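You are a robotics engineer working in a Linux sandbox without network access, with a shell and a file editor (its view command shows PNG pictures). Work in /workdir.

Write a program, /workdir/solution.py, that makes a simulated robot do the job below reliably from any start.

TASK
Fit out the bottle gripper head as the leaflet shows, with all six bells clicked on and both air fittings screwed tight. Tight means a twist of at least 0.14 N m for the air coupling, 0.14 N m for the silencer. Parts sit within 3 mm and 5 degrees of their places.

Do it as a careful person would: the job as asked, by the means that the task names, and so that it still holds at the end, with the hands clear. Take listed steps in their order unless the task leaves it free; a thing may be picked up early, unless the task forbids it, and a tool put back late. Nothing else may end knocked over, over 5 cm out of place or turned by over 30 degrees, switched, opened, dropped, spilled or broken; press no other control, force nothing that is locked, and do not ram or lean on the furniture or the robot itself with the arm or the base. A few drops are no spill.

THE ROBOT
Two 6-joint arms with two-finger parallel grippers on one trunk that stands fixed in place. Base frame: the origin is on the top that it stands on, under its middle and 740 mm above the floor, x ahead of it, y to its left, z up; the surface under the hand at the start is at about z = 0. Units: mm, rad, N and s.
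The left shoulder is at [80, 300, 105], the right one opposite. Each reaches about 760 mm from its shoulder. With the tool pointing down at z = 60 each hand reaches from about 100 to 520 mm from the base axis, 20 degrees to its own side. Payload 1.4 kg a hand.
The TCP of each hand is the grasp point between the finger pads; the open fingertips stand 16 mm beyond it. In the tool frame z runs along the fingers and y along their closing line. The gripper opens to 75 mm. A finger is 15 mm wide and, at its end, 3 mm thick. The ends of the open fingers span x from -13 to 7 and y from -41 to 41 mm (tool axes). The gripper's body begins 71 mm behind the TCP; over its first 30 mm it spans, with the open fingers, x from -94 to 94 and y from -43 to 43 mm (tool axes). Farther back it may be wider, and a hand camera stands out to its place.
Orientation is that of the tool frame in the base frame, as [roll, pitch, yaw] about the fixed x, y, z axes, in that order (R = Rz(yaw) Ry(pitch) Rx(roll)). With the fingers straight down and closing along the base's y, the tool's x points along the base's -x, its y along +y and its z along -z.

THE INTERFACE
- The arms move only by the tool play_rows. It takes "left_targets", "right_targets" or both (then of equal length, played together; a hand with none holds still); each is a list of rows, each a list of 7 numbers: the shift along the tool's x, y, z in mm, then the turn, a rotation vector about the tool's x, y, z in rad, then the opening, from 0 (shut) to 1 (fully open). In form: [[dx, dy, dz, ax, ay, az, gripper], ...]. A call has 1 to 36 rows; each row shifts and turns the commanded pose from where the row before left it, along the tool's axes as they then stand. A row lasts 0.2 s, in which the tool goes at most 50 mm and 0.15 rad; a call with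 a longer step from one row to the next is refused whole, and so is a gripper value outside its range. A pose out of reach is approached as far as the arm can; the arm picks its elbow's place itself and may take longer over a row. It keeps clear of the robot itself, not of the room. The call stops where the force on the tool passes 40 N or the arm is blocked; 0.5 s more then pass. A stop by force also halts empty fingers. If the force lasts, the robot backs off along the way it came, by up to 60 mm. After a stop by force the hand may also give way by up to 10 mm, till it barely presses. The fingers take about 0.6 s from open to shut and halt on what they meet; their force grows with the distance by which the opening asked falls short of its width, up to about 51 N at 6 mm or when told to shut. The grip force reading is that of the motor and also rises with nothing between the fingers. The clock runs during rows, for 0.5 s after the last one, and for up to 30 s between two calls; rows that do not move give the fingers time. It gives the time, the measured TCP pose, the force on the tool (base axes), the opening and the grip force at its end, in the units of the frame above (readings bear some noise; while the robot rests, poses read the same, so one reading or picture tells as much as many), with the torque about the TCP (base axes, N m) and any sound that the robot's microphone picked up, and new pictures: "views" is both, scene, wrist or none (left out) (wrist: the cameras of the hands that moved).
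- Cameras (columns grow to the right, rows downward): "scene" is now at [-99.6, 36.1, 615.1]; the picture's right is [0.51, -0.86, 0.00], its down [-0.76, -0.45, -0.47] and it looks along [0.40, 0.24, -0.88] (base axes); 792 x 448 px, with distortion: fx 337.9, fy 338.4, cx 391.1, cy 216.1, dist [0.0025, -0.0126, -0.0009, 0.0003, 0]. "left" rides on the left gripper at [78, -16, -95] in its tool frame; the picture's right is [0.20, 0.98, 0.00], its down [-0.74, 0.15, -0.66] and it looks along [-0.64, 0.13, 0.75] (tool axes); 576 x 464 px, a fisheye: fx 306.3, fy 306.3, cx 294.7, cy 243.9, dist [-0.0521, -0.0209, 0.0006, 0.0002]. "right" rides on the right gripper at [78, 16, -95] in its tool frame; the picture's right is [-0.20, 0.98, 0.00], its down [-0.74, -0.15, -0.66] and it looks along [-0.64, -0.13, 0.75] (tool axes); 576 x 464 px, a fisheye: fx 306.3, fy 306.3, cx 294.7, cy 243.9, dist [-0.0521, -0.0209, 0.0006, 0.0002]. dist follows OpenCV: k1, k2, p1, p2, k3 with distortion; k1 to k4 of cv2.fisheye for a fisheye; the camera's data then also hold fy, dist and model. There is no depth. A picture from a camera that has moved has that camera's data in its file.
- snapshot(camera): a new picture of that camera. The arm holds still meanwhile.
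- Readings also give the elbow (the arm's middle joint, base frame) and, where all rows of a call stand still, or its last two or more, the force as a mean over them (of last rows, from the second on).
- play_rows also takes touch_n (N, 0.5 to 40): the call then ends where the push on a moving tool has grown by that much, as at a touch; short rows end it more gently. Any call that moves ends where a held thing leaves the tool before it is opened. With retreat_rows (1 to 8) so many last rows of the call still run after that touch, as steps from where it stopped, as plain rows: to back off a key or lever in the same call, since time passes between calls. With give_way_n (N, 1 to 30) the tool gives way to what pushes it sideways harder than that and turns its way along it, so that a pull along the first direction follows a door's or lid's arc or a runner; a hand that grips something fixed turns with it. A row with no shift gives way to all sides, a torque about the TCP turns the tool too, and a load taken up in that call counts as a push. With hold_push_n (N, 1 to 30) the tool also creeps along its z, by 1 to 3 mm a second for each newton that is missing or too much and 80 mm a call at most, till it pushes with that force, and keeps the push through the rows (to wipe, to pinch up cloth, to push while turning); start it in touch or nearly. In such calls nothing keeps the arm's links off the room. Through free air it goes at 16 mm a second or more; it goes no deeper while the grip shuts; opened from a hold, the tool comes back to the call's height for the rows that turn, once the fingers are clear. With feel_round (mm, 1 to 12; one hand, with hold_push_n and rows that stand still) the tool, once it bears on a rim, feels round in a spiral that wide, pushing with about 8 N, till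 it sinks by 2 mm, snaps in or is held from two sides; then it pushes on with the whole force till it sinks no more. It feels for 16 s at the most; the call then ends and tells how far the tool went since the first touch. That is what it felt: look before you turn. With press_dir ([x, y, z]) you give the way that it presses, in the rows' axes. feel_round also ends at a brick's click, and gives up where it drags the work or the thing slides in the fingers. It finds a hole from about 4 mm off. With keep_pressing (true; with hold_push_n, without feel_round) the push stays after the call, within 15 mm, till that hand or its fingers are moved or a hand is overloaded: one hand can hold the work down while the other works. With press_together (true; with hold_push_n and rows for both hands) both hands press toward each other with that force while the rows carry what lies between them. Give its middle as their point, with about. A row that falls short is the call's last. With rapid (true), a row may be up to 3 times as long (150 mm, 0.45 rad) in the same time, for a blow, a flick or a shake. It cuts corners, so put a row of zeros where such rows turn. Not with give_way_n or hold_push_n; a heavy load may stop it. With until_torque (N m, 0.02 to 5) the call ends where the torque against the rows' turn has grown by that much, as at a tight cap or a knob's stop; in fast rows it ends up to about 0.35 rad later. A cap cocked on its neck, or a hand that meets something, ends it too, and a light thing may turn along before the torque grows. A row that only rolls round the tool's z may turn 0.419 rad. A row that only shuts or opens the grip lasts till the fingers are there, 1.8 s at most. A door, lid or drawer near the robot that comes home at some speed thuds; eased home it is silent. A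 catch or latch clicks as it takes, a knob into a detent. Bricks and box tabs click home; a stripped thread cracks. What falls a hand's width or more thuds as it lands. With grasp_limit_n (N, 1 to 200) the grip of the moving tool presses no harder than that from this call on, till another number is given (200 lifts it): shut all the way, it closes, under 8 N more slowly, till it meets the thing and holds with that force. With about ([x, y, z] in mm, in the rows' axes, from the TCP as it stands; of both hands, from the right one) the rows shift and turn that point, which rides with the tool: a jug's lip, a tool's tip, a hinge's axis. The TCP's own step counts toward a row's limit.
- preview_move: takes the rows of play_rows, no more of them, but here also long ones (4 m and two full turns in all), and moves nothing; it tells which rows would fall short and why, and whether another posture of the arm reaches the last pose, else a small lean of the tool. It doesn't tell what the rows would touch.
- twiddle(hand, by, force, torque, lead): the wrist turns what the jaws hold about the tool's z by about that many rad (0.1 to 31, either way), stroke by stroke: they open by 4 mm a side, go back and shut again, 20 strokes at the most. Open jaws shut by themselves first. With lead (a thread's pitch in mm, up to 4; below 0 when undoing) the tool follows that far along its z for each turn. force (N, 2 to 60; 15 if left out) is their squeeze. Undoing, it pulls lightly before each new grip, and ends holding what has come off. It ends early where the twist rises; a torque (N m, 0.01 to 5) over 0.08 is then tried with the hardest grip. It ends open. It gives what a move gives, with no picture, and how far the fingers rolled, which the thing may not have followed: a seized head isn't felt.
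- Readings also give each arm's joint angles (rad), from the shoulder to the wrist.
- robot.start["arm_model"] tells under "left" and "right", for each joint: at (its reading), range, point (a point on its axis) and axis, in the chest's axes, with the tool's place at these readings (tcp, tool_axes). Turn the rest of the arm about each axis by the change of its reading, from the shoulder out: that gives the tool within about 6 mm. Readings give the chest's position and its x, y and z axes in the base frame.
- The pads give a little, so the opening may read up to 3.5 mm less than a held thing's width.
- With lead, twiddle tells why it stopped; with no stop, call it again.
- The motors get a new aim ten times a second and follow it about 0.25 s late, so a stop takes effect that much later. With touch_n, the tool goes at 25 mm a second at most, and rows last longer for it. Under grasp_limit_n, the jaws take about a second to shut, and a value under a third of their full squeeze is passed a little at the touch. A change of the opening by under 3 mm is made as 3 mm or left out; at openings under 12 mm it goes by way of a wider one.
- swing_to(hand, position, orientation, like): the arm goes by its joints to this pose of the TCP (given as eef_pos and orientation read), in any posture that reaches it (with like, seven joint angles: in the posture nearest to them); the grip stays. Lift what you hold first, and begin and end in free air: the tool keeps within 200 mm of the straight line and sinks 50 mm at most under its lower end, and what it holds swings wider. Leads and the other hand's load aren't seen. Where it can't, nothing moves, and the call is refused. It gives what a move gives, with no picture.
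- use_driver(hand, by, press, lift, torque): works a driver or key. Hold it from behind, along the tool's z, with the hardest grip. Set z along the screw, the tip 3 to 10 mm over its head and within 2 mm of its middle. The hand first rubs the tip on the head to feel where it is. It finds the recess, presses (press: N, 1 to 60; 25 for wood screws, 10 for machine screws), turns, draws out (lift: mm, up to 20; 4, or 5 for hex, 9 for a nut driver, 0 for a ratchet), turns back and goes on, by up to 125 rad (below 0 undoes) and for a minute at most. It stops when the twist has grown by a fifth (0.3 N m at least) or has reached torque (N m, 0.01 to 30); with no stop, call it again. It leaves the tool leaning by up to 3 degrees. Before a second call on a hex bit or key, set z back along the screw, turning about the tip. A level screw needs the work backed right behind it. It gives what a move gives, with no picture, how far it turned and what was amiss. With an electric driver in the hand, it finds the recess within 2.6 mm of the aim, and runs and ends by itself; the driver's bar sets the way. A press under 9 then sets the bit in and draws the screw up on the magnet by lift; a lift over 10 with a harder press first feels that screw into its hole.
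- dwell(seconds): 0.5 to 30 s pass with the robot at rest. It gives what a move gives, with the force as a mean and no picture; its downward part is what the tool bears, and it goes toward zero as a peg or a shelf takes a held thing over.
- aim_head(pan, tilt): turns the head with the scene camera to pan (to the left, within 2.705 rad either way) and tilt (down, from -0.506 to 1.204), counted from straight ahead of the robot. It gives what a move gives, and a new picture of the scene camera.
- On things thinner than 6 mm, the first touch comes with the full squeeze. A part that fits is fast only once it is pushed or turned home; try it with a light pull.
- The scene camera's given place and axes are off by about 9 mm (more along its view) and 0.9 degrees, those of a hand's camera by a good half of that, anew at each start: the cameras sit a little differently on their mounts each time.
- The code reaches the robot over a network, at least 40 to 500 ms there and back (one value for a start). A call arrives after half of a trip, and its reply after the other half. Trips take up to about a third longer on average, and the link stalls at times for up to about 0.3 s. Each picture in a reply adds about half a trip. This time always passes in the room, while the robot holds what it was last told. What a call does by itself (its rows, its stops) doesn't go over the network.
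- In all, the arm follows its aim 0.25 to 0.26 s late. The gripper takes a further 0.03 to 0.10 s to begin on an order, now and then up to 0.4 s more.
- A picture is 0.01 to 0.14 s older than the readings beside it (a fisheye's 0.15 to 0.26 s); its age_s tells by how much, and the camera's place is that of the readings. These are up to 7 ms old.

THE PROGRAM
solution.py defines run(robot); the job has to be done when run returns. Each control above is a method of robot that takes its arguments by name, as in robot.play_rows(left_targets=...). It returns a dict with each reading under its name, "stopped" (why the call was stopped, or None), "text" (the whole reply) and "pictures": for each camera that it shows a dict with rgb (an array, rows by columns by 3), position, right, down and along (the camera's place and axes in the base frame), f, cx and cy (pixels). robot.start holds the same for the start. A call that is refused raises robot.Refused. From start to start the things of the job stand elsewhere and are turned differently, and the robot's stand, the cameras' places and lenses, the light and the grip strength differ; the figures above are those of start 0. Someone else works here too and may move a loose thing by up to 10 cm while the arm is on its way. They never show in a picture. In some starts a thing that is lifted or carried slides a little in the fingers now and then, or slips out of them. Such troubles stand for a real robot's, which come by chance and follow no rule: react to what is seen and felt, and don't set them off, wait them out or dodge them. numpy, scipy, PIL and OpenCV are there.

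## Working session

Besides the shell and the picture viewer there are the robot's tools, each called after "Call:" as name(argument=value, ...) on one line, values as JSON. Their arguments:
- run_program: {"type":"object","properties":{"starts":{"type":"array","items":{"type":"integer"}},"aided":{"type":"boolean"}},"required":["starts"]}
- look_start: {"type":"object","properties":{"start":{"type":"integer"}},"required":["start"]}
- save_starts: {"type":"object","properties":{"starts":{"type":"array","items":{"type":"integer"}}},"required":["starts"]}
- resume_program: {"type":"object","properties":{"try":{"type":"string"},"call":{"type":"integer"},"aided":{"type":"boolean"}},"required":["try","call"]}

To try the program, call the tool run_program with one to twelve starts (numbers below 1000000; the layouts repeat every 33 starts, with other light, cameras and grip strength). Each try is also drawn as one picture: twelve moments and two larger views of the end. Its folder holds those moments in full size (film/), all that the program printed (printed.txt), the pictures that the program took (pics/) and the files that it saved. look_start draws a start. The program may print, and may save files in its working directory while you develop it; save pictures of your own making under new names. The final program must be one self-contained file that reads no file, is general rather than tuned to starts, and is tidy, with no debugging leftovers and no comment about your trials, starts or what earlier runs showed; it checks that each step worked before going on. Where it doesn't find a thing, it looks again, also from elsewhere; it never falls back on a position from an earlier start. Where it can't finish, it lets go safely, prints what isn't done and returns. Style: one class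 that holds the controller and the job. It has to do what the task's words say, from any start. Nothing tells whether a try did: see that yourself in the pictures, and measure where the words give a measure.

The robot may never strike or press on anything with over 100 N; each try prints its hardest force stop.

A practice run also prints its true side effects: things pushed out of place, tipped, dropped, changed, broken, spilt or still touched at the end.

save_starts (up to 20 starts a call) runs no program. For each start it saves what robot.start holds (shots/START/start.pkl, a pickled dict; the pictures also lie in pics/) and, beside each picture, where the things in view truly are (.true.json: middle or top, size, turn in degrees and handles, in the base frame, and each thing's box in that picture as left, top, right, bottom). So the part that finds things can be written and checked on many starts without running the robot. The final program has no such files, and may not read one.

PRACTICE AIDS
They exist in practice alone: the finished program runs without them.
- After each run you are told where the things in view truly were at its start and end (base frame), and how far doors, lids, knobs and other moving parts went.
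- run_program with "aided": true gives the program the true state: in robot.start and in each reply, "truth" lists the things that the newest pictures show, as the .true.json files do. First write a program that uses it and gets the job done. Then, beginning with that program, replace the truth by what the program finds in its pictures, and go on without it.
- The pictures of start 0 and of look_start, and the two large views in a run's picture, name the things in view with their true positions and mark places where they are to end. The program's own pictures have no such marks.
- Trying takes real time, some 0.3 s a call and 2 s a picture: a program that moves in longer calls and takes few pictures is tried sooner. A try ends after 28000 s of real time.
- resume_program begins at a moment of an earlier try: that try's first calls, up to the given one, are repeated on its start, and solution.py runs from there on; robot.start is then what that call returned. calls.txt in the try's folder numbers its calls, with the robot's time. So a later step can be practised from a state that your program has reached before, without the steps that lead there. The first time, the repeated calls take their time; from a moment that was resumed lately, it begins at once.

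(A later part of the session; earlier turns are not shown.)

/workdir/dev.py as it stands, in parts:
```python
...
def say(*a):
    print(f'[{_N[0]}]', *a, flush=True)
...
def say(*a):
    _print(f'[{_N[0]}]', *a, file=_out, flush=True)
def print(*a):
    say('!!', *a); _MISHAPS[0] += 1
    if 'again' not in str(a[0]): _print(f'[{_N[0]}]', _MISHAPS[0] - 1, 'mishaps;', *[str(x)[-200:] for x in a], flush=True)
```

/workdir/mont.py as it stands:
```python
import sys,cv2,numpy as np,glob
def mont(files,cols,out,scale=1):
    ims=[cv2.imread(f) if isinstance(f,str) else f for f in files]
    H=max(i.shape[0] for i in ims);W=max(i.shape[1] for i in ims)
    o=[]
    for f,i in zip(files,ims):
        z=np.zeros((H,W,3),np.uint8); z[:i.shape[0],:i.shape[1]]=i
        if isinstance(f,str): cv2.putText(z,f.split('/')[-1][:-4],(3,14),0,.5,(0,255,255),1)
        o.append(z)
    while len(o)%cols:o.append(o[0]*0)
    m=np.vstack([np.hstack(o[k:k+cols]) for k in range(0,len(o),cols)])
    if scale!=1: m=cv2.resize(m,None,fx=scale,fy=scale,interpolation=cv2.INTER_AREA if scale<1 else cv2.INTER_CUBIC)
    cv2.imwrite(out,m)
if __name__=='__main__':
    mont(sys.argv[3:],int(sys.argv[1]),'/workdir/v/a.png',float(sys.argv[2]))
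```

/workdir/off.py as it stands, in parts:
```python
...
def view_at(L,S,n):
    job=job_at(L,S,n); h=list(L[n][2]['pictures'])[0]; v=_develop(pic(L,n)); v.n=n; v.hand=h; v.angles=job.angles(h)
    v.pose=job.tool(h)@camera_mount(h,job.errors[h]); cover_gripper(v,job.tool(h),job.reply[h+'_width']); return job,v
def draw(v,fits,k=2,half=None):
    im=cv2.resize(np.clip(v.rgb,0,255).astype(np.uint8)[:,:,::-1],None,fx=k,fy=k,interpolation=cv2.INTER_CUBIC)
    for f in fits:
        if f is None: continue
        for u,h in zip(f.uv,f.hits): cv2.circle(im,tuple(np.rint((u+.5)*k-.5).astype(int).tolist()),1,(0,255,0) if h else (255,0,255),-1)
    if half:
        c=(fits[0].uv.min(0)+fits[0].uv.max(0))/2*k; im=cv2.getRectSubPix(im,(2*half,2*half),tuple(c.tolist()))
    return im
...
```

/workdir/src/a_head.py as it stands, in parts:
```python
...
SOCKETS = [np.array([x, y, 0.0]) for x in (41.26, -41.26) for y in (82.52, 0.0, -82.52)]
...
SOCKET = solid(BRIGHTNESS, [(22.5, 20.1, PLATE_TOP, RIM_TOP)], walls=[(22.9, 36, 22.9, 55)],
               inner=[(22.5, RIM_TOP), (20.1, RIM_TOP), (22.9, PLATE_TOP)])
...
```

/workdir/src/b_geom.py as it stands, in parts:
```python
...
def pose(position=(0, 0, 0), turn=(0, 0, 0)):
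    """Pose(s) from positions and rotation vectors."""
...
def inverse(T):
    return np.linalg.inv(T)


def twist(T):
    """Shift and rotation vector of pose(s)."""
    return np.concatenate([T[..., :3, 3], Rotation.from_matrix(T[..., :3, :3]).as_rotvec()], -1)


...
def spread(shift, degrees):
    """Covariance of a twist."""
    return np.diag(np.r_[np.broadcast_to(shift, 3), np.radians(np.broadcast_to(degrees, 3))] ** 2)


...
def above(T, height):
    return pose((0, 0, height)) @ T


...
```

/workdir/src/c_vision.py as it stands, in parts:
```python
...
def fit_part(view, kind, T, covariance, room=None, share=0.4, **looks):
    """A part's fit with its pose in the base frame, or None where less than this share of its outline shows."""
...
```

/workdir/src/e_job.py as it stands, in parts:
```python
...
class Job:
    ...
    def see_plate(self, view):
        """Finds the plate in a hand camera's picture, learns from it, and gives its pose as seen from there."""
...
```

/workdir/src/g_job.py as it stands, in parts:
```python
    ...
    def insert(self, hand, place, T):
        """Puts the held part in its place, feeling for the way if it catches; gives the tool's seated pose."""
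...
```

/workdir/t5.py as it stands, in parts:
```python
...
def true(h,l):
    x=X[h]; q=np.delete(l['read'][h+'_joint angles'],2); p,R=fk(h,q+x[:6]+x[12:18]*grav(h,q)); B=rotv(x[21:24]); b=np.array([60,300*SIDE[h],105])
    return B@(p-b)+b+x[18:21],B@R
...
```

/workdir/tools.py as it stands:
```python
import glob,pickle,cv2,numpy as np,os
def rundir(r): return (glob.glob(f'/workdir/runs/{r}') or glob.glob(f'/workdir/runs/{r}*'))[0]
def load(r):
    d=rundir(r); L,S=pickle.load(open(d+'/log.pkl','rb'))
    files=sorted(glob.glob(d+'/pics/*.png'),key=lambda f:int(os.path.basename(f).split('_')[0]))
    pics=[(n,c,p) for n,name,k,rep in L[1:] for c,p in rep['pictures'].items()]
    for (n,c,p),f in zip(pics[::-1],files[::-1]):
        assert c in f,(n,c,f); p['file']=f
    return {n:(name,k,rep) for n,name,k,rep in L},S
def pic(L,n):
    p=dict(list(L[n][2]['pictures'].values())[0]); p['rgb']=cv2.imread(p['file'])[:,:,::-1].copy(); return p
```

```bash
cd /workdir; cat src/d_room.py; cat build.py; cat dev.py; cat st2.py
```

```text
# ---------------------------------------------------------------- room to move


def gripper_balls(hand, width):
    """Balls (x, y, z, r) in the tool's frame that fill the fingers, their housing and the camera."""
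    balls = []
    for z, count in ((14, 3), (8, 3), (1, 4), (-8, 4), (-18, 4), (-30, 4), (-42, 4), (-55, 4)):
        back, thickness = (np.interp(-z, -FINGER[:, 0], FINGER[:, k]) for k in (1, 2))
        r = thickness / 2
        balls += [(x, s * (width / 2 + r), z, r) for x in np.linspace(back + r, FINGER_FRONT - r, count) for s in (1, -1)]
    balls += [(x, y, -84, 17) for x in np.linspace(-77, -4, 4) for y in (-29, 0, 29)]
    balls += [(x, -SIDE[hand] * y, z, r) for x, y, z, r in ((85, 16, -103, 18), (55, 11, -111, 12), (25, 6, -117, 12))]
    return np.array(balls + [(-44, 0, -130, 38), (-44, 0, -166, 40)], float)


def part_balls(kind):
    points = np.vstack([ring[::2] for ring in hoops(kind, 2.0)])
    return np.column_stack([points, np.full(len(points), 3.5)])


def moved(T, balls):
    centres = carry(T, balls[:, :3])
    return np.concatenate([centres, np.broadcast_to(balls[:, 3:], centres.shape[:-1] + (1,))], -1)


def arm_balls(hand, q, shares=(0.5, 0.75, 1.0)):
    """Balls (..., n, 4) round the wrist's motor and at these shares of the forearm; negative ones on the upper arm."""
    base, elbow, pitch, wrist = links(hand, q)[:4]
    centres = [elbow[..., 3] + abs(t) * ((pitch if t > 0 else base) - elbow)[..., 3] for t in shares]
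    balls = np.stack(centres + [wrist @ [-55, 0, 0, 1]], -2)
    balls[..., 3] = 45
    return balls


def part_posts(kind, T):
    """Posts (x, y, r, top) that hold a part."""
    if standing(T):
        tubes = [(0, 0, z1, r) for body in SHAPE[kind] for r, _, _, z1 in body.tubes]
        return moved(T, np.array(tubes, float))[:, [0, 1, 3, 2]]
    radius, height = PART[kind].radius, PART[kind].height
    posts = moved(T, np.array([(0, 0, z, radius + 2) for z in (0.15 * height, 0.5 * height, 0.85 * height)]))[:, [0, 1, 3, 2]]
    return posts + [0, 0, 0, radius]


def outside(*gaps):
    """Distance from a shape, given how far a point is beyond each of its faces; negative inside."""
    return np.sqrt(sum(np.maximum(gap, 0) ** 2 for gap in gaps)) + np.minimum(np.max(np.broadcast_arrays(*gaps), 0), 0)


def clearance(room, balls):
    """The least distance between each set of balls (sets, n, 4) and the things in the room. The table
    counts only for the large balls, since fingertips and parts are meant to come down to it."""
    balls = balls.astype(np.float32)
    p, r = balls[..., :3], balls[..., 3]
    x, y, z = np.moveaxis(carry(inverse(room.plate), p), -1, 0)
    least = np.minimum(outside(abs(x) - PLATE_HALF[0], abs(y) - PLATE_HALF[1], z - PLATE_TOP), np.where(r > 5, z, 99))
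    least = np.minimum(least, BENCH[1, 0] - x)
    x, y, z = np.moveaxis(carry(inverse(room.leaflet), p), -1, 0)
    sine, cosine = np.sin(LEAFLET_LEAN), np.cos(LEAFLET_LEAN)
    least = np.minimum(least, np.max([z * sine - x * cosine, abs(y) - LEAFLET_HALF, z - LEAFLET_LENGTH * cosine,
                                      x - LEAFLET_LENGTH * sine - 30], 0) - 6)
    low, high = p.min((0, 1)) - 70, p.max((0, 1)) + 70
    for x, y, radius, top in room.posts.astype(np.float32):
        if low[0] - radius < x < high[0] + radius and low[1] - radius < y < high[1] + radius and top > low[2]:
            least = np.minimum(least, outside(np.hypot(p[..., 0] - x, p[..., 1] - y) - radius, p[..., 2] - top))
    for ball in room.balls.astype(np.float32):
        if ((low - ball[3] < ball[:3]) & (ball[:3] < high + ball[3])).all():
            least = np.minimum(least, np.linalg.norm(p - ball[:3], axis=-1) - ball[3] - 8)
    return (least - r).min(-1)


def bench_spots(plate, step, margin):
    """A grid of points on the bench."""
    xs, ys = (np.arange(low + margin, high - margin, step) for low, high in BENCH.T)
    return carry(plate, [(x, y, 0) for x in xs for y in ys])


def inland(plate, points):
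    """How far points are from the bench's edges."""
    at = carry(inverse(plate), points)[..., :2]
    return np.minimum(at - BENCH[0], BENCH[1] - at).min(-1)


def over_plate(plate, point):
    return (abs(carry(inverse(plate), point)[:2]) < PLATE_HALF).all()


def out_from_under(plate, point, radius):
    """The shift that takes a circle round this point clear of the plate's edge."""
    at = carry(inverse(plate), point)[:2]
    beyond = at - np.clip(at, -np.array(PLATE_HALF), PLATE_HALF)
    return plate[:3, :2] @ unit(beyond) * max(radius - np.linalg.norm(beyond), 0)


def leaning(yaw, lean):
    """Tool pose(s) with the pads' point at the origin, pointing down but for a lean toward yaw."""
    return hinge(2, yaw) @ hinge(1, np.pi - np.asarray(lean)) @ pose((0, 0, -PAD))


def between(A, B, step, turn=0.145):
    """Poses along the straight way from A to B, without A."""
    spin = twist(inverse(A) @ B)[3:]
    count = int(max(np.linalg.norm(B[:3, 3] - A[:3, 3]) / step, np.linalg.norm(spin) / turn)) + 1
    share = np.arange(1, count + 1)[:, None] / count
    poses = A @ pose(turn=share * spin)
    poses[:, :3, 3] += share * (B[:3, 3] - A[:3, 3])
    return list(poses)


def joint_line(hand, a, b, step):
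    """Joint angles along the straight way from a to b, a row apart, without a."""
    tools = links(hand, np.linspace(a, b, 21))[-1]
    steps = twist(inverse(tools[:-1]) @ tools[1:])
    count = int(20 * max(np.linalg.norm(steps[:, :3], axis=1).max() / step, np.linalg.norm(steps[:, 3:], axis=1).max() / 0.135)) + 1
    return np.linspace(a, b, count + 1)[1:]


def standing(T):
    return tilt(T) < 0.3


def grasp_for(kind, T):
    return PART[kind].upright if standing(T) else PART[kind].across


def wide_open(how):
    return min(how.width + 18, FULL_OPENING)


def odd_grasps(kind, T):
    """Grips that suit a tool at a steep lean: a sleeve from outside, a lying fitting also from end to end."""
    facts = PART[kind]
    if kind in PORTS and not standing(T):
        return [facts.across, grasp(facts.height / 2, facts.height)]
    return [Record(**{**vars(facts.across), "height": 28}) if kind == "sleeve" and standing(T) else grasp_for(kind, T)]


def grip_point(how, T):
    return carry(T, (0, 0, how.height))


def standing_grips(hand, kind, yaws, leans):
    """Tool pose(s) for a part that stands at the origin."""
    how = PART[kind].upright
    return above(leaning(yaws, leans), how.height) @ pose((0, SIDE[hand] * how.aside, 0))


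def lying_grips(kind, T, leans):
    """Tool poses (..., leans, 2) across the axis of lying part(s), from its top's side and from its foot's."""
    heading = np.arctan2(T[..., 1, 2], T[..., 0, 2])[..., None, None] + [np.pi, 0]
    tools = leaning(heading, np.asarray(leans)[:, None])
    tools[..., :3, 3] += (T @ [0, 0, PART[kind].across.height, 1])[..., None, None, :3]
    return tools


def set_downs(kind, in_hand, spots, yaws, attitude):
    """Tool poses (spots, yaws), turned like attitude but for their yaw, at which a held part just touches the table."""
    tools = hinge(2, yaws) @ attitude + np.zeros((len(spots), 1, 1, 1))
    part_pose = tools @ in_hand
    tools[..., :2, 3] += spots[:, None, :2] - (part_pose @ [0, 0, PART[kind].across.height, 1])[..., :2]
    tools[..., 2, 3] -= carry(attitude @ in_hand, np.vstack(hoops(kind)))[:, 2].min()
    return tools


def errand(cost, hand, thing, how, grip, goal, place=None, opening=None):
    """A plan to carry a thing from one tool pose to another: to a place on the plate, or to the table."""
    return Record(cost=cost, hand=hand, thing=thing, how=how, grip=grip, goal=goal, place=place, opening=opening or wide_open(how))


"""build.py [final] [exp=file] [from=run:call]"""
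import sys,glob,pickle,zlib,base64
def build(args):
    src=''.join(open(f).read() for f in sorted(glob.glob('/workdir/src/*.py')))
    if 'final' in args: return ''.join(l for l in src.splitlines(True) if not l.rstrip().endswith('#dev'))
    o=dict(a.split('=') for a in args if '=' in a); first,state=0,''
    if 'from' in o:
        r,c=o['from'].split(':'); first=int(c); S=pickle.load(open(glob.glob(f'/workdir/runs/{r}*/log.pkl')[0],'rb'))[1]
        if first not in S: print(sorted(S))
        state=base64.b64encode(zlib.compress(S[first])).decode()
    src+=f'\n_FIRST={first}\n_STATE={state!r}\n_OUT={o.get("out","")!r}\n_CAP={o.get("cap",3000)}\n_MOST={o.get("most",25)}\n'+open('/workdir/dev.py').read()
    if 'exp' in o: src+=open('/workdir/'+o['exp']).read()
    return src
if __name__=='__main__':
    s=build(sys.argv[1:]); compile(s,'solution.py','exec'); open('/workdir/solution.py','w').write(s)


# ================= development hooks =================
import pickle as _pk, time as _tm, base64 as _b64, zlib as _zl, os as _os, traceback as _tb
np.set_printoptions(precision=2, suppress=True, linewidth=190)
_LOG = []
_N = [_FIRST]
_VIEW = [None]
_FITS = []
_MISHAPS = [0]
def say(*a):
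    print(f'[{_N[0]}]', *a, flush=True)
def _flush():
    v = _VIEW[0]
    if v is not None and _FITS:
        im = cv2.resize(np.clip(v.rgb, 0, 255).astype(np.uint8)[:, :, ::-1], None, fx=2, fy=2, interpolation=cv2.INTER_CUBIC)
        for uv, hits, score in _FITS:
            if score < .45: continue
            for u, h in zip(uv, hits):
                cv2.circle(im, tuple(np.rint((u + .5) * 2 - .5).astype(int).tolist()), 1, (0, 255, 0) if h else (255, 0, 255), -1)
            cv2.putText(im, '%.2f' % score, tuple((uv.mean(0) * 2).astype(int).tolist()), 0, .5, (255, 255, 0), 1)
        cv2.imwrite(f'{_OUT}fit{v.n:04d}.jpg', im, [1, 80])
    _FITS.clear()
_develop = develop
def develop(p):
    _flush(); v = _develop(p); v.n = _N[0]; _VIEW[0] = v; return v
_locate = locate
def locate(view, *a):
    f = _locate(view, *a)
    if f is not None: _FITS.append((f.uv, f.hits, f.score))
    return f
class Spy:
    def __init__(s, r): s.r = r; s.start = r.start; s.Refused = r.Refused; s.keep('start', {}, r.start)
    def keep(s, name, k, rep):
        d = {a: b for a, b in rep.items() if a != 'pictures'}
        d['pictures'] = {c: {a: b for a, b in p.items() if a != 'rgb'} for c, p in (rep.get('pictures') or {}).items()}
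        _LOG.append((_N[0], name, k, d))
    def __getattr__(s, name):
        def f(**k):
            _N[0] += 1
            if _LOG[-1][3]['time'] > _CAP or _MISHAPS[0] > _MOST: raise KeyError('cap')
            rep = getattr(s.r, name)(**k); s.keep(name, k, rep)
            if rep.get('stopped') and 'changed by as much' not in rep['stopped']: say('stopped:', rep['stopped'][:150])
            if rep.get('heard') and rep['heard']!='snap': say('heard:', rep['heard'])
            return rep
        return f
_STATES = {}
def checkpoint(job):
    _STATES[_N[0]] = _pk.dumps({k: v for k, v in job.__dict__.items() if k not in ('robot', 'reply')})
def run(robot):
    job = Job(Spy(robot)); t = _tm.process_time(); t0 = _tm.time()
    if _STATE: job.__dict__.update(_pk.loads(_zl.decompress(_b64.b64decode(_STATE)))); Job.find_workplace = lambda s: None
    try:
        (globals().get('experiment') or Job.work)(job)
    except Exception:
        print(_tb.format_exc())
    finally:
        _flush()
        _pk.dump((_LOG, _STATES), open(_OUT + 'log.pkl', 'wb'))
        say('cpu %.0f wall %.0f sim %.0f' % (_tm.process_time() - t, _tm.time() - t0, job.reply['time']))
def things(job):
    for k in PART: say(k,[(*t.pose[:3,3].round().astype(int).tolist(),int(np.degrees(tilt(t.pose))),int(t.distance)) for t in job.things if t.kind==k])
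def arms(job,h):
    e=job.errors[h]; s=np.sqrt(np.diag(job.doubt[h])); k=np.r_[[57.3]*6,1,1,1,[57.3]*3,1,1,1,[57.3]*7]
    say(h,e*k,'\n   +-',s*k)
def rep(job,h,T,tag=''):
    r=job.reply; t=job.tool(h)
    say('  ',tag,'off',(t[:3,3]-T[:3,3]).round(1),np.degrees(twist(t@inverse(T))[3:]).round(1),'F',r[h+'_wrist_force'],'Mz',r[h+'_torque'][2],'w',r[h+'_width'],r[h+'_finger_force'],r.get('heard') or '','T' if r['stopped'] else '')
_out = open(_OUT + 'say.txt', 'w')
_print = print
def say(*a):
    _print(f'[{_N[0]}]', *a, file=_out, flush=True)
def print(*a):
    say('!!', *a); _MISHAPS[0] += 1
    if 'again' not in str(a[0]): _print(f'[{_N[0]}]', _MISHAPS[0] - 1, 'mishaps;', *[str(x)[-200:] for x in a], flush=True)
import sys,glob,re,numpy as np
np.set_printoptions(precision=1,suppress=True,linewidth=200)
num=lambda s:[float(x) for x in re.findall(r'-?\d+\.?\d*(?:e-?\d+)?',s)]
want=sys.argv[1]
for run in sys.argv[2:]:
    E=[]
    for d in sorted(glob.glob(f'runs/{run}_*')):
        cur=None
        for l in open(d+'/say.txt'):
            m=re.match(r'\[(\d+)\] (\w+) (left|right) cost.*lean (\d+)',l)
            if m: cur=dict(kind=m[2],hand=m[3],lean=int(m[4]),at=d[10:]+':'+m[1],low=[],felt=0,sits=None,over=None,held=None); E.append(cur)
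            elif cur:
                b=l.split(']',1)[-1]
                if ' lower off' in b: cur['low'].append(num(b)[2])
                if ' over off' in b and not cur['over']: cur['over']=num(b)[:3]
                if ' felt off' in b: cur['felt']+=1; cur['feltoff']=num(b)[:3]
                if b.startswith('   held') and not cur['low']: cur['held']=num(b)[-6:]
                if b.startswith('   sits') and cur['sits'] is None: cur['sits']=num(b)
    E=[e for e in E if e['kind']==want and e['low']]
    print(run,len(E),'felt',sum(e['felt']>0 for e in E))
    if want!='pin':
        z=np.array([e['sits'][3] for e in E if e['sits'] and len(e['sits'])>5]); print(' sits z',np.sort(z))
    for e in E:
        if e['felt']: print('  ',e['at'],e['hand'],e['lean'],'over',e['over'],'low',e['low'],'felt',e['felt'],e['feltoff'])
```

```bash
cd /workdir; python3 st2.py sleeve 018 021; grep -n -B14 -A3 'sleeve does not sit' runs/021_start4/say.txt | head -60 | cut -c1-200
```

```text
018 63 felt 5
 sits z [-0.7 -0.6 -0.6 -0.6 -0.6 -0.5 -0.5 -0.5 -0.5 -0.5 -0.5 -0.4 -0.4 -0.3 -0.3 -0.2 -0.2 -0.2 -0.2 -0.1 -0.1 -0.1 -0.1 -0.1 -0.1 -0.1 -0.1 -0.1 -0.   0.   0.   0.   0.1  0.1  0.1  0.1  0.1  0.1  0.2
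  0.2  0.2  0.2  0.3  0.3  0.3  0.3  0.4  0.4  0.4  0.4  0.5  0.5  0.5  0.5  0.5  0.5  0.5  0.5  0.5  0.7  0.8  1.1  9.7]
   tart0:227 right 29 over [-0.4, -0.0, -2.9] low [15.6, 15.8] felt 1 [-0.8, -0.0, -1.0]
   tart2:226 left 9 over [-0.8, 0.3, 0.8] low [20.1, 19.8, 8.4, 3.7] felt 1 [3.5, -2.2, 19.7]
   tart2:256 right 29 over [0.6, -0.0, 1.9] low [19.3, 18.6, 17.3, 17.0] felt 2 [0.1, 0.2, -0.1]
   tart6:156 right 20 over [0.9, 0.3, -1.4] low [20.1, 19.4] felt 1 [-1.6, 0.9, 0.7]
   tart8:233 right 29 over [0.2, 0.4, 0.0] low [18.0, 18.5] felt 1 [-0.5, -0.7, -0.1]
021 67 felt 8
 sits z [-0.7 -0.6 -0.6 -0.6 -0.5 -0.5 -0.5 -0.5 -0.4 -0.3 -0.3 -0.3 -0.3 -0.3 -0.3 -0.2 -0.2 -0.2 -0.2 -0.2 -0.2 -0.2 -0.1 -0.1 -0.1 -0.1 -0.1 -0.1 -0.1 -0.1 -0.  -0.   0.1  0.1  0.1  0.1  0.1  0.1  0.2
  0.2  0.2  0.2  0.2  0.3  0.3  0.3  0.3  0.3  0.4  0.4  0.4  0.5  0.7  0.7  0.7  0.7  0.8  0.9  2.3  2.5  2.5  3.2  3.8  4.4  5.4  7.7  9.4]
   tart10:179 right 9 over [-0.4, -0.3, 1.0] low [19.1, 18.1] felt 1 [-0.7, 0.9, -0.6]
   tart14:222 right 29 over [-0.2, -0.5, 2.3] low [18.5, 18.5, 18.5, 18.1] felt 2 [1.9, -4.6, 7.6]
   tart14:332 right 29 over [-1.0, 0.4, 0.7] low [16.8, 18.2] felt 1 [0.4, -0.7, -0.1]
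   tart15:366 left 20 over [0.4, 0.6, 0.9] low [16.3, 15.4] felt 1 [2.7, 6.0, 6.9]
   tart16:246 right 29 over [-0.8, 0.2, 1.2] low [18.8, 18.3] felt 1 [1.2, -1.2, 7.5]
   tart27:297 right 9 over [-0.5, 0.8, 0.6] low [18.5, 17.3, 16.3, 14.6, 14.6] felt 1 [0.9, -1.9, 4.2]
   tart7:243 right 20 over [0.4, 0.5, 0.7] low [18.9, 18.7] felt 1 [0.4, -0.5, 0.8]
   tart7:265 right 29 over [0.1, -0.4, -1.8] low [18.1, 17.2] felt 1 [0.6, 0.5, 0.1]
105-[262]    over off [-0.9  0.6  0.4] [ 0.1 -0.2  0.3] F [1.3, 1.2, -0.3] Mz -0.02 w 4.3 11.7  
106-[263]    lower off [ 0.2 -0.4 11.8] [ 0.  -0.2 -0.1] F [-0.4, 0.6, 0.7] Mz 0.05 w 4.3 12.1  
107-[264]    lower off [-0.6  0.5  2.6] [-0.1 -0.1 -0.1] F [0.3, 0.7, 0.6] Mz 0.01 w 4.3 12.2  
108-[269]   sits (0.75, array([ 0.17,  0.37, -0.04,  0.08,  0.11,  0.  ]))
109-[269] sleeve right cost -5.0 [ 512. -545.    1.] 0 -> [-41.26 -82.52   0.  ] lean 20 t 487.9
110-[273]   pick (0.89, array([-1.33, -0.68, -0.36]))
111-[276]   grip 4.6 15.9 [-1.97  0.61 -0.28]
112-[281]   plate [-0.08 -0.23  0.26]
113-[281]   held [0.81, 0.91] [-2.65  0.25 -3.39 -1.38 -1.04  1.07]
114-[283]    over off [0.3 1.1 1. ] [ 0.1 -0.1  0.1] F [0.9, 0.5, 0.8] Mz 0.02 w 4.6 16.8  
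115-[284]    lower off [-0.2 -0.7 10. ] [ 0.2 -0.2  0. ] F [-0.4, 0.1, 1.0] Mz -0.01 w 4.6 16.0  
116-[285]    lower off [-0.2 -0.1  2.1] [-0.3  0.3 -0.2] F [-1.1, -0.5, -0.7] Mz 0.02 w 4.6 16.3  
117-[290]   sits (0.66, array([-0.07,  0.87,  3.23, -3.18, -1.3 , -0.  ]))
118-[293]   sits (0.66, array([-0.23,  1.16,  2.97, -3.35, -0.9 ,  0.  ]))
119:[293] !! Trying again: a sleeve does not sit fast in its place
120-[297] search [ 271. -288.   20.] 2.0 {'sleeve': 1}
121-[298] search [ 376. -253.   20.] 2.0 {'sleeve': 1}
122-[300] search [ 166. -253.   20.] 2.0 {'sleeve': 1}
```

```bash
cd /workdir; cat sh.sh crop.py mm.py calls.py ed.py; ls runs/021_start4 | head -20; diff <(grep -n -A12 'def release' src_bak4/g_job.py) /dev/null | head -30; grep -n 'sleeve' src_bak4/a_head.py
```

```text
#!/bin/bash
awk -F'[][]' -v a=$2 -v b=$3 '$2>=a && $2<=b' runs/$1/say.txt | cut -c1-${4:-160}
import sys,os
from tools import *
from mont import mont
run=rundir(sys.argv[1]); cols=int(sys.argv[2]); mode=sys.argv[3]; L,_=load(sys.argv[1])
ims=[]
for n in sys.argv[4:]:
    raw=n.endswith('r'); n=int(n.rstrip('r'))
    f=f'{run}/fit{n:04d}.jpg'
    im=cv2.imread(f) if os.path.exists(f) and not raw else cv2.resize(pic(L,n)['rgb'][:,:,::-1],None,fx=2,fy=2,interpolation=cv2.INTER_CUBIC)
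    if mode=='c': im=im[200:600,370:770].copy()
    elif mode=='m': im=cv2.resize(im[60:760,200:960],None,fx=.6,fy=.6,interpolation=cv2.INTER_AREA)
    else: im=cv2.resize(im,None,fx=.5,fy=.5,interpolation=cv2.INTER_AREA)
    cv2.putText(im,str(n),(3,16),0,.6,(0,255,255),2); ims.append(im)
mont(ims,cols,'/workdir/v/a.png')
"""mm.py cols half run:call[r] ... crops round the red/any part near the tool"""
import sys,os
from tools import *
from mont import mont
cols=int(sys.argv[1]); box=eval(sys.argv[2]); ims=[]
for a in sys.argv[3:]:
    r,n=a.split(':'); raw=n.endswith('r'); n=int(n.rstrip('r')); L,_=load(r); f=f'{rundir(r)}/fit{n:04d}.jpg'
    im=cv2.imread(f) if os.path.exists(f) and not raw else cv2.resize(pic(L,n)['rgb'][:,:,::-1],None,fx=2,fy=2,interpolation=cv2.INTER_CUBIC)
    im=im[box[0]:box[1],box[2]:box[3]].copy(); cv2.putText(im,a[4:],(3,16),0,.5,(0,255,255),2); ims.append(im)
mont(ims,cols,'/workdir/v/a.png')
import sys
from tools import *
np.set_printoptions(precision=2,suppress=True,linewidth=200)
L,S=load(sys.argv[1])
for n in range(int(sys.argv[2]),int(sys.argv[3])+1):
    name,k,r=L[n]; h='left' if 'left_targets' in k else 'right'; rows=k.get(h+'_targets',[])
    print(n,h[0] if rows else name,len(rows),rows and round(rows[-1][6]*75),r[h+'_eef_pos'],np.delete(r[h+'_joint angles'],2).round(2),'w',r[h+'_width'],r[h+'_finger_force'],'F',r[h+'_wrist_force'],(r['stopped'] or '')[17:70],r.get('heard') or '')
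def sub(f,a,b,n=1):
    s=open('/workdir/src/'+f).read(); assert s.count(a)>=1,(f,a); assert n==0 or s.count(a)==n,(f,a,s.count(a)); open('/workdir/src/'+f,'w').write(s.replace(a,b))
def cut(f,a,b,new):
    s=open('/workdir/src/'+f).read(); i=s.index(a); j=s.index(b,i) if b else len(s); open('/workdir/src/'+f,'w').write(s[:i]+new+s[j:])
calls.txt
film
film.png
fit0005.jpg
fit0006.jpg
fit0008.jpg
fit0010.jpg
fit0012.jpg
fit0014.jpg
fit0016.jpg
fit0018.jpg
fit0020.jpg
fit0023.jpg
fit0031.jpg
fit0040.jpg
fit0044.jpg
fit0052.jpg
fit0061.jpg
fit0065.jpg
fit0073.jpg
1:"""Fits out the bottle gripper head: six pins, six sleeves, six bells, the air coupling, the silencer.
76:    "sleeve": [solid(RED, [(18.83, 15, 1.5, 4), (18, 15, 4, 30), (18.83, 15.9, 30, 32.6), (18, 15.9, 32.6, 33.9)],
96:# when it lies. A soft sleeve stays round only when it is taken by its wall.
100:    "sleeve": Record(radius=19, height=34, mark=(17, 20), upright=grasp(32, 5.0, aside=15.8), across=grasp(17, 37.5, shut=22),
110:LAYERS = ("pin", "sleeve", "bell")
```

```bash
cd /workdir; rm -f v/a.png; python3 mm.py 3 "(150,650,330,830)" 021_start4:281r 021_start4:290r 021_start4:293r 021_start4:269r 021_start4:290 021_start4:293; python3 calls.py 021_start4 283 290; ls start0 start0/pics; python3 - <<'E'
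import json
d=json.load(open('/workdir/start0/pics/000_scene.true.json')) if __import__('os').path.exists('/workdir/start0/pics/000_scene.true.json') else None
print(str(d)[:3000])
E
```

```text
283 r 1 2 [269.1, -142.0, 117.1] [ 0.65 -0.21  2.04  0.95  1.6   0.09] w 4.6 16.8 F [0.9, 0.5, 0.8]  
284 r 6 2 [268.4, -143.4, 91.1] [ 0.65 -0.2   2.14  0.84  1.6   0.09] w 4.6 16.0 F [-0.4, 0.1, 1.0]  
285 r 2 2 [268.3, -142.6, 83.1] [ 0.65 -0.19  2.16  0.82  1.6   0.1 ] w 4.6 16.3 F [-1.1, -0.5, -0.7]  
286 r 1 13 [268.7, -142.9, 83.0] [ 0.65 -0.18  2.16  0.82  1.6   0.1 ] w 12.8 0.1 F [-0.9, -0.3, -1.2]  
287 r 1 13 [270.1, -142.5, 90.3] [ 0.65 -0.19  2.13  0.84  1.61  0.1 ] w 12.8 0.1 F [0.5, 1.2, -0.5]  
288 r 1 27 [270.5, -143.3, 90.5] [ 0.65 -0.19  2.13  0.84  1.61  0.09] w 26.7 0.0 F [-0.4, -0.2, 0.2]  
289 r 2 27 [272.1, -142.2, 122.4] [ 0.65 -0.19  2.01  0.97  1.61  0.09] w 26.7 0.0 F [-1.0, -1.0, -0.7]  
290 r 1 27 [271.9, -142.0, 123.1] [ 0.65 -0.19  2.    0.97  1.61  0.09] w 26.7 0.0 F [-0.7, -0.6, -0.3]  
start0:
pics

start0/pics:
000_left.json
000_left.png
000_right.json
000_right.png
000_scene.json
000_scene.png
None
```

View /workdir/v/a.png

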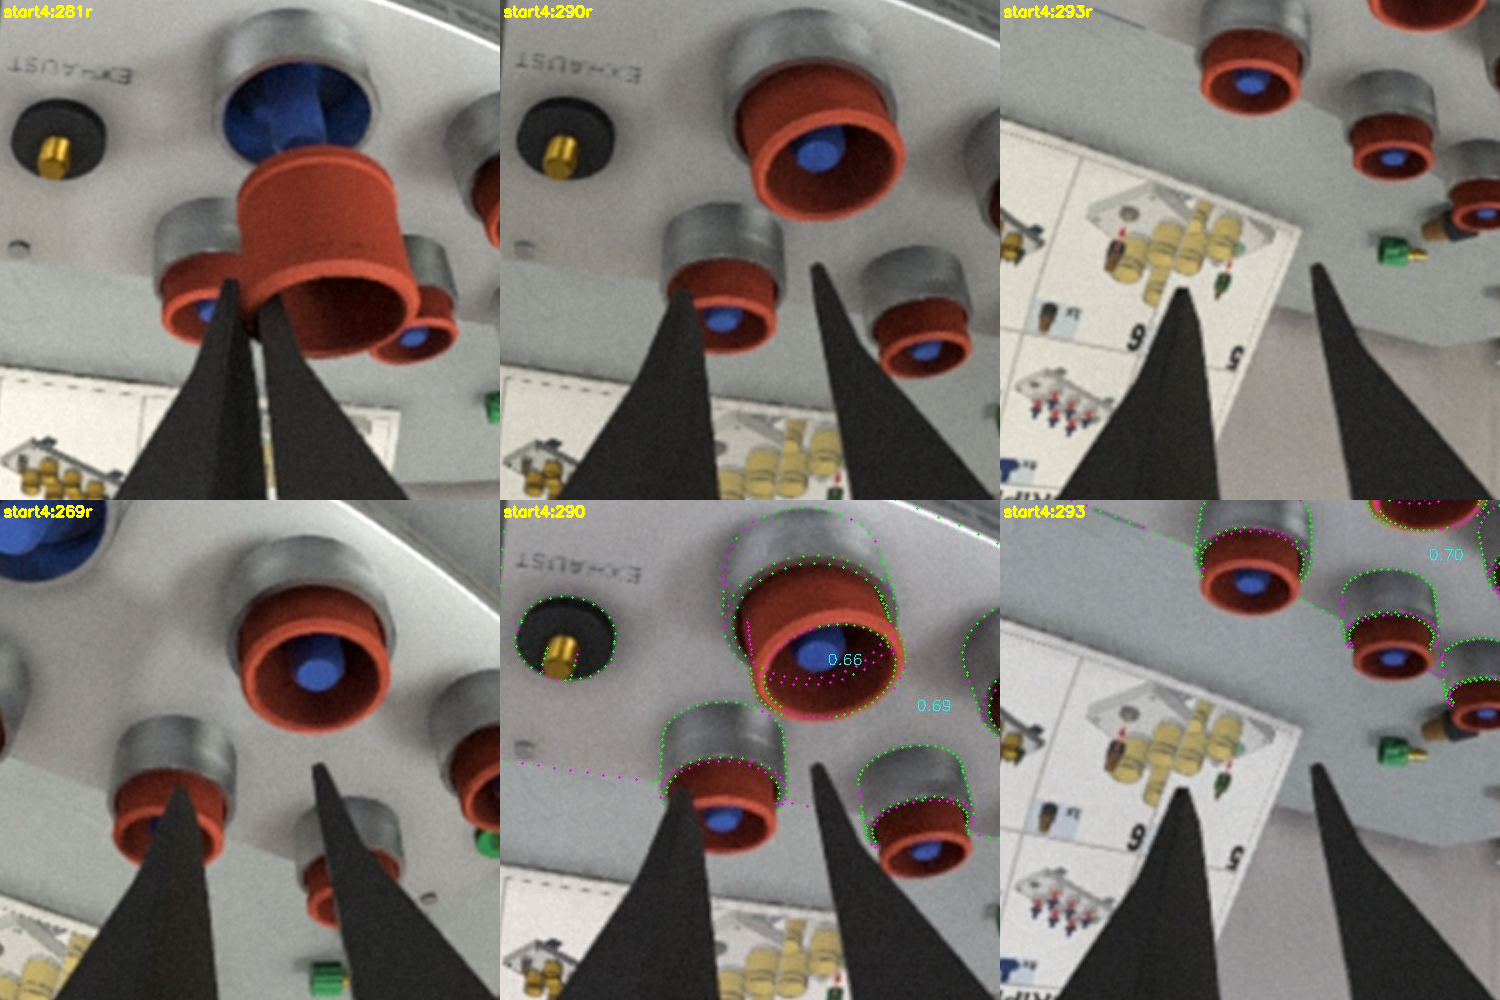

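```bash
cd /workdir; cat off.py tools.py; grep -n 'sits (' runs/021_*/say.txt | awk '{print}' | python3 -c "
import sys,re
for l in sys.stdin:
    n=[float(x) for x in re.findall(r'-?\d+\.?\d*(?:e-?\d+)?',l.split('sits')[1])]
    if abs(n[3])>1.5 or abs(n[4])+abs(n[5])>3: print(l.strip()[:150])
" | head -50; grep -n -A12 'def mount' src_bak4/g_job.py
```

```text
"""offline: exec the dev build, rebuild views from a run"""
import build,pickle,sys
exec(build.build(['out=/tmp/']))
from tools import *
from mont import mont
def job_at(L,S,n):
    class R: start=L[n][2]; Refused=ValueError
    job=Job(R); job.__dict__.update(pickle.loads(S[max(k for k in S if k<=n)])); return job
def view_at(L,S,n):
    job=job_at(L,S,n); h=list(L[n][2]['pictures'])[0]; v=_develop(pic(L,n)); v.n=n; v.hand=h; v.angles=job.angles(h)
    v.pose=job.tool(h)@camera_mount(h,job.errors[h]); cover_gripper(v,job.tool(h),job.reply[h+'_width']); return job,v
def draw(v,fits,k=2,half=None):
    im=cv2.resize(np.clip(v.rgb,0,255).astype(np.uint8)[:,:,::-1],None,fx=k,fy=k,interpolation=cv2.INTER_CUBIC)
    for f in fits:
        if f is None: continue
        for u,h in zip(f.uv,f.hits): cv2.circle(im,tuple(np.rint((u+.5)*k-.5).astype(int).tolist()),1,(0,255,0) if h else (255,0,255),-1)
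    if half:
        c=(fits[0].uv.min(0)+fits[0].uv.max(0))/2*k; im=cv2.getRectSubPix(im,(2*half,2*half),tuple(c.tolist()))
    return im
print=_print
import glob,pickle,cv2,numpy as np,os
def rundir(r): return (glob.glob(f'/workdir/runs/{r}') or glob.glob(f'/workdir/runs/{r}*'))[0]
def load(r):
    d=rundir(r); L,S=pickle.load(open(d+'/log.pkl','rb'))
    files=sorted(glob.glob(d+'/pics/*.png'),key=lambda f:int(os.path.basename(f).split('_')[0]))
    pics=[(n,c,p) for n,name,k,rep in L[1:] for c,p in rep['pictures'].items()]
    for (n,c,p),f in zip(pics[::-1],files[::-1]):
        assert c in f,(n,c,f); p['file']=f
    return {n:(name,k,rep) for n,name,k,rep in L},S
def pic(L,n):
    p=dict(list(L[n][2]['pictures'].values())[0]); p['rgb']=cv2.imread(p['file'])[:,:,::-1].copy(); return p
runs/021_start10/say.txt:84:[201]   sits (0.66, array([-0.7 ,  0.26,  2.49, -1.66, -2.25,  0.  ]))
runs/021_start11/say.txt:99:[250]   sits (0.66, array([-0.04,  0.8 ,  3.78, -3.54, -1.26, -0.  ]))
runs/021_start11/say.txt:100:[253]   sits (0.74, array([ 0.06,  0.87,  3.72, -3.47, -1.27, -0.  ]))
runs/021_start13/say.txt:70:[169]   sits (0.74, array([-0.24,  0.46,  2.32, -2.13, -1.42,  0.  ]))
runs/021_start14/say.txt:115:[252]   sits (0.29, array([ 2.02, -0.69,  9.41,  0.54,  2.13, -0.  ]))
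runs/021_start14/say.txt:116:[256]   sits (0.61, array([ 0.99, -1.45, 10.78,  1.97,  1.52,  0.  ]))
runs/021_start15/say.txt:151:[388]   sits (0.27, array([ 2.88,  2.66,  7.69, -2.35,  2.58,  0.  ]))
runs/021_start15/say.txt:152:[391]   sits (0.42, array([ 3.11,  0.91,  7.44, -0.86,  3.29, -0.02]))
runs/021_start27/say.txt:139:[322]   sits (0.74, array([ 0.69, -1.12,  5.37,  2.02,  1.33,  0.  ]))
runs/021_start27/say.txt:140:[325]   sits (0.79, array([ 0.68, -0.45,  3.93,  2.67,  2.18,  0.  ]))
runs/021_start4/say.txt:117:[290]   sits (0.66, array([-0.07,  0.87,  3.23, -3.18, -1.3 , -0.  ]))
runs/021_start4/say.txt:118:[293]   sits (0.66, array([-0.23,  1.16,  2.97, -3.35, -0.9 ,  0.  ]))
runs/021_start4/say.txt:143:[331]   sits (0.8, array([-0.15,  0.9 ,  2.94, -3.06, -1.23,  0.01]))
runs/021_start7/say.txt:127:[309]   sits (0.8, array([ 0.52,  0.02,  4.39, -2.32,  2.77, -0.  ]))
runs/021_start7/say.txt:128:[312]   sits (0.72, array([ 0.79,  0.2 ,  4.3 , -1.74,  2.56, -0.  ]))
runs/021_start9/say.txt:96:[236]   sits (0.63, array([-0.09,  1.19,  2.53, -2.45,  0.18, -0.  ]))
241:    def mount(self, hand, place, T):
242-        """Puts the held part in its place, makes it fast and checks it."""
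243-        kind, facts = self.held.kind, PART[self.held.kind]
244-        self.snapped = False
245-        T = self.insert(hand, place, T)
246-        if kind == "bell":
247-            fast = self.click(hand, T)
248-        elif kind in PORTS:
249-            fast = self.screw(hand, place, T)
250-        else:
251-            fast = self.let_go(hand, facts.upright.width + (8 if facts.upright.aside else 10), facts.depth + 6) is None
252-        if kind in PORTS:
253-            self.fitted.append(kind)
```

```bash
cd /workdir; cat > /tmp/k1.py <<'E'
import os; os.chdir('/workdir'); import sys; sys.path.insert(0,'/workdir')
exec(open('off.py').read())
import re
ims=[]
for r,n in [('021_start10',201),('021_start11',250),('021_start14',252),('021_start14',256),('021_start15',388),('021_start15',391),('021_start27',322),('021_start4',290),('021_start7',309),('021_start4',269),('021_start9',236),('021_start13',169)]:
    L,S=load(r); job,v=view_at(L,S,n)
    line=[l for l in open(rundir(r)+'/say.txt') if ' cost ' in l and int(l[1:l.index(']')])<n][-1]
    place=np.array([float(x) for x in re.findall(r'-?\d+\.?\d*',line.split('->')[1].split('lean')[0])]); place=min(SOCKETS,key=lambda s:np.linalg.norm(s-place))
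    plate=job.see_plate(v); seat=(job.plate if plate is None else plate)@pose(place+[0,0,39])
    fits=[]
    for h,cov in ((0,spread([1,1,4],1.5)),(4,spread([1,1,4],5)),(11,spread([1.5,1.5,4],6))):
        f=fit_part(v,'sleeve',above(seat,h),cov,screens=[(SOCKET,np.array([0,0,-39.-h]))]); fits.append(f)
        print(r,n,h,f and (round(f.score,2),twist(inverse(seat)@f.pose)*[1,1,1,57,57,57]))
    f=max(filter(None,fits),key=lambda f:f.score); im=draw(v,[f],3,170); cv2.putText(im,f'{r[4:]}:{n}',(3,16),0,.5,(0,255,255),2); ims.append(im)
mont(ims,4,'/workdir/v/a.png')
E
rm -f v/a.png; python3 /tmp/k1.py
```

```text
021_start10 201 0 (np.float64(0.66), array([-0.78,  0.29,  2.49, -1.69, -2.25, -0.  ]))
021_start10 201 4 (np.float64(0.82), array([ 0.33, -0.31,  2.42, -3.11, -4.35,  0.01]))
021_start10 201 11 (np.float64(0.79), array([ 0.3 , -0.7 ,  2.71, -3.47, -4.42, -0.  ]))
021_start11 250 0 (np.float64(0.66), array([-0.03,  0.79,  3.79, -3.54, -1.23, -0.  ]))
021_start11 250 4 (np.float64(0.81), array([ 0.5 , -0.42,  4.08, -5.62, -2.39, -0.01]))
021_start11 250 11 (np.float64(0.85), array([ 0.51, -0.92,  4.55, -6.04, -2.8 ,  0.01]))
021_start14 252 0 (np.float64(0.27), array([ 2.01, -0.75,  9.55,  0.67,  2.28, -0.01]))
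021_start14 252 4 (np.float64(0.76), array([-0.73,  0.48, 10.58,  7.88,  7.9 ,  0.  ]))
021_start14 252 11 (np.float64(0.78), array([-1.11,  0.87, 10.95,  8.92,  8.5 , -0.01]))
021_start14 256 0 (np.float64(0.62), array([ 0.99, -1.43, 10.63,  2.01,  1.56, -0.  ]))
021_start14 256 4 (np.float64(0.84), array([ 0.81, -0.79,  9.81,  6.79,  6.76,  0.02]))
021_start14 256 11 (np.float64(0.78), array([ 0.57,  0.72, 10.86,  8.79,  6.32, -0.01]))
021_start15 388 0 (np.float64(0.28), array([ 2.9 ,  2.33,  7.81, -2.39,  2.99,  0.  ]))
021_start15 388 4 (np.float64(0.48), array([ -0.02,  -0.62,  11.  , -12.21,   6.88,   0.03]))
021_start15 388 11 (np.float64(0.81), array([ -0.85,  -1.62,  12.31, -15.1 ,   7.92,   0.05]))
021_start15 391 0 (np.float64(0.42), array([ 3.15,  0.91,  7.38, -0.91,  3.42, -0.01]))
021_start15 391 4 (np.float64(0.62), array([  0.62,   0.54,  11.44, -10.41,   5.49,  -0.01]))
021_start15 391 11 (np.float64(0.83), array([ -0.93,  -1.56,  12.02, -14.71,   8.33,   0.01]))
021_start27 322 0 (np.float64(0.75), array([ 0.69, -1.13,  5.31,  2.03,  1.32, -0.  ]))
021_start27 322 4 (np.float64(0.74), array([ 0.14, -0.5 ,  5.69,  3.07,  1.72, -0.  ]))
021_start27 322 11 (np.float64(0.72), array([-0.25, -0.34,  6.06,  3.27,  1.92,  0.  ]))
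021_start4 290 0 (np.float64(0.65), array([-0.11,  0.82,  3.33, -3.08, -1.29,  0.  ]))
021_start4 290 4 (np.float64(0.83), array([ 0.16, -0.48,  3.81, -5.4 , -2.23, -0.  ]))
021_start4 290 11 (np.float64(0.79), array([ 0.16, -0.81,  4.01, -5.89, -2.47,  0.  ]))
021_start7 309 0 (np.float64(0.85), array([ 0.51, -0.06,  4.32, -2.41,  2.82,  0.  ]))
021_start7 309 4 (np.float64(0.91), array([-0.35, -0.52,  4.64, -3.71,  3.92,  0.  ]))
021_start7 309 11 (np.float64(0.88), array([-0.87, -0.48,  4.93, -3.98,  4.27, -0.  ]))
021_start4 269 0 (np.float64(0.75), array([ 0.17,  0.4 , -0.06,  0.09,  0.1 , -0.  ]))
021_start4 269 4 (np.float64(0.75), array([0.01, 0.38, 0.12, 0.21, 0.22, 0.  ]))
021_start4 269 11 (np.float64(0.7), array([ 0.01,  0.42,  0.2 ,  0.32,  0.18, -0.  ]))
021_start9 236 0 (np.float64(0.64), array([-0.1 ,  1.27,  2.53, -2.31,  0.18, -0.  ]))
021_start9 236 4 (np.float64(0.77), array([-0.07, -0.37,  3.07, -5.53, -0.19,  0.  ]))
021_start9 236 11 (np.float64(0.71), array([ 0.04, -1.02,  3.57, -6.53, -0.72,  0.  ]))
021_start13 169 0 (np.float64(0.74), array([-0.28,  0.55,  2.32, -2.18, -1.45,  0.  ]))
021_start13 169 4 (np.float64(0.81), array([ 0.18, -0.24,  2.41, -3.74, -2.33, -0.  ]))
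021_start13 169 11 (np.float64(0.75), array([-0.12, -0.53,  2.87, -3.94, -2.29, -0.01]))
```

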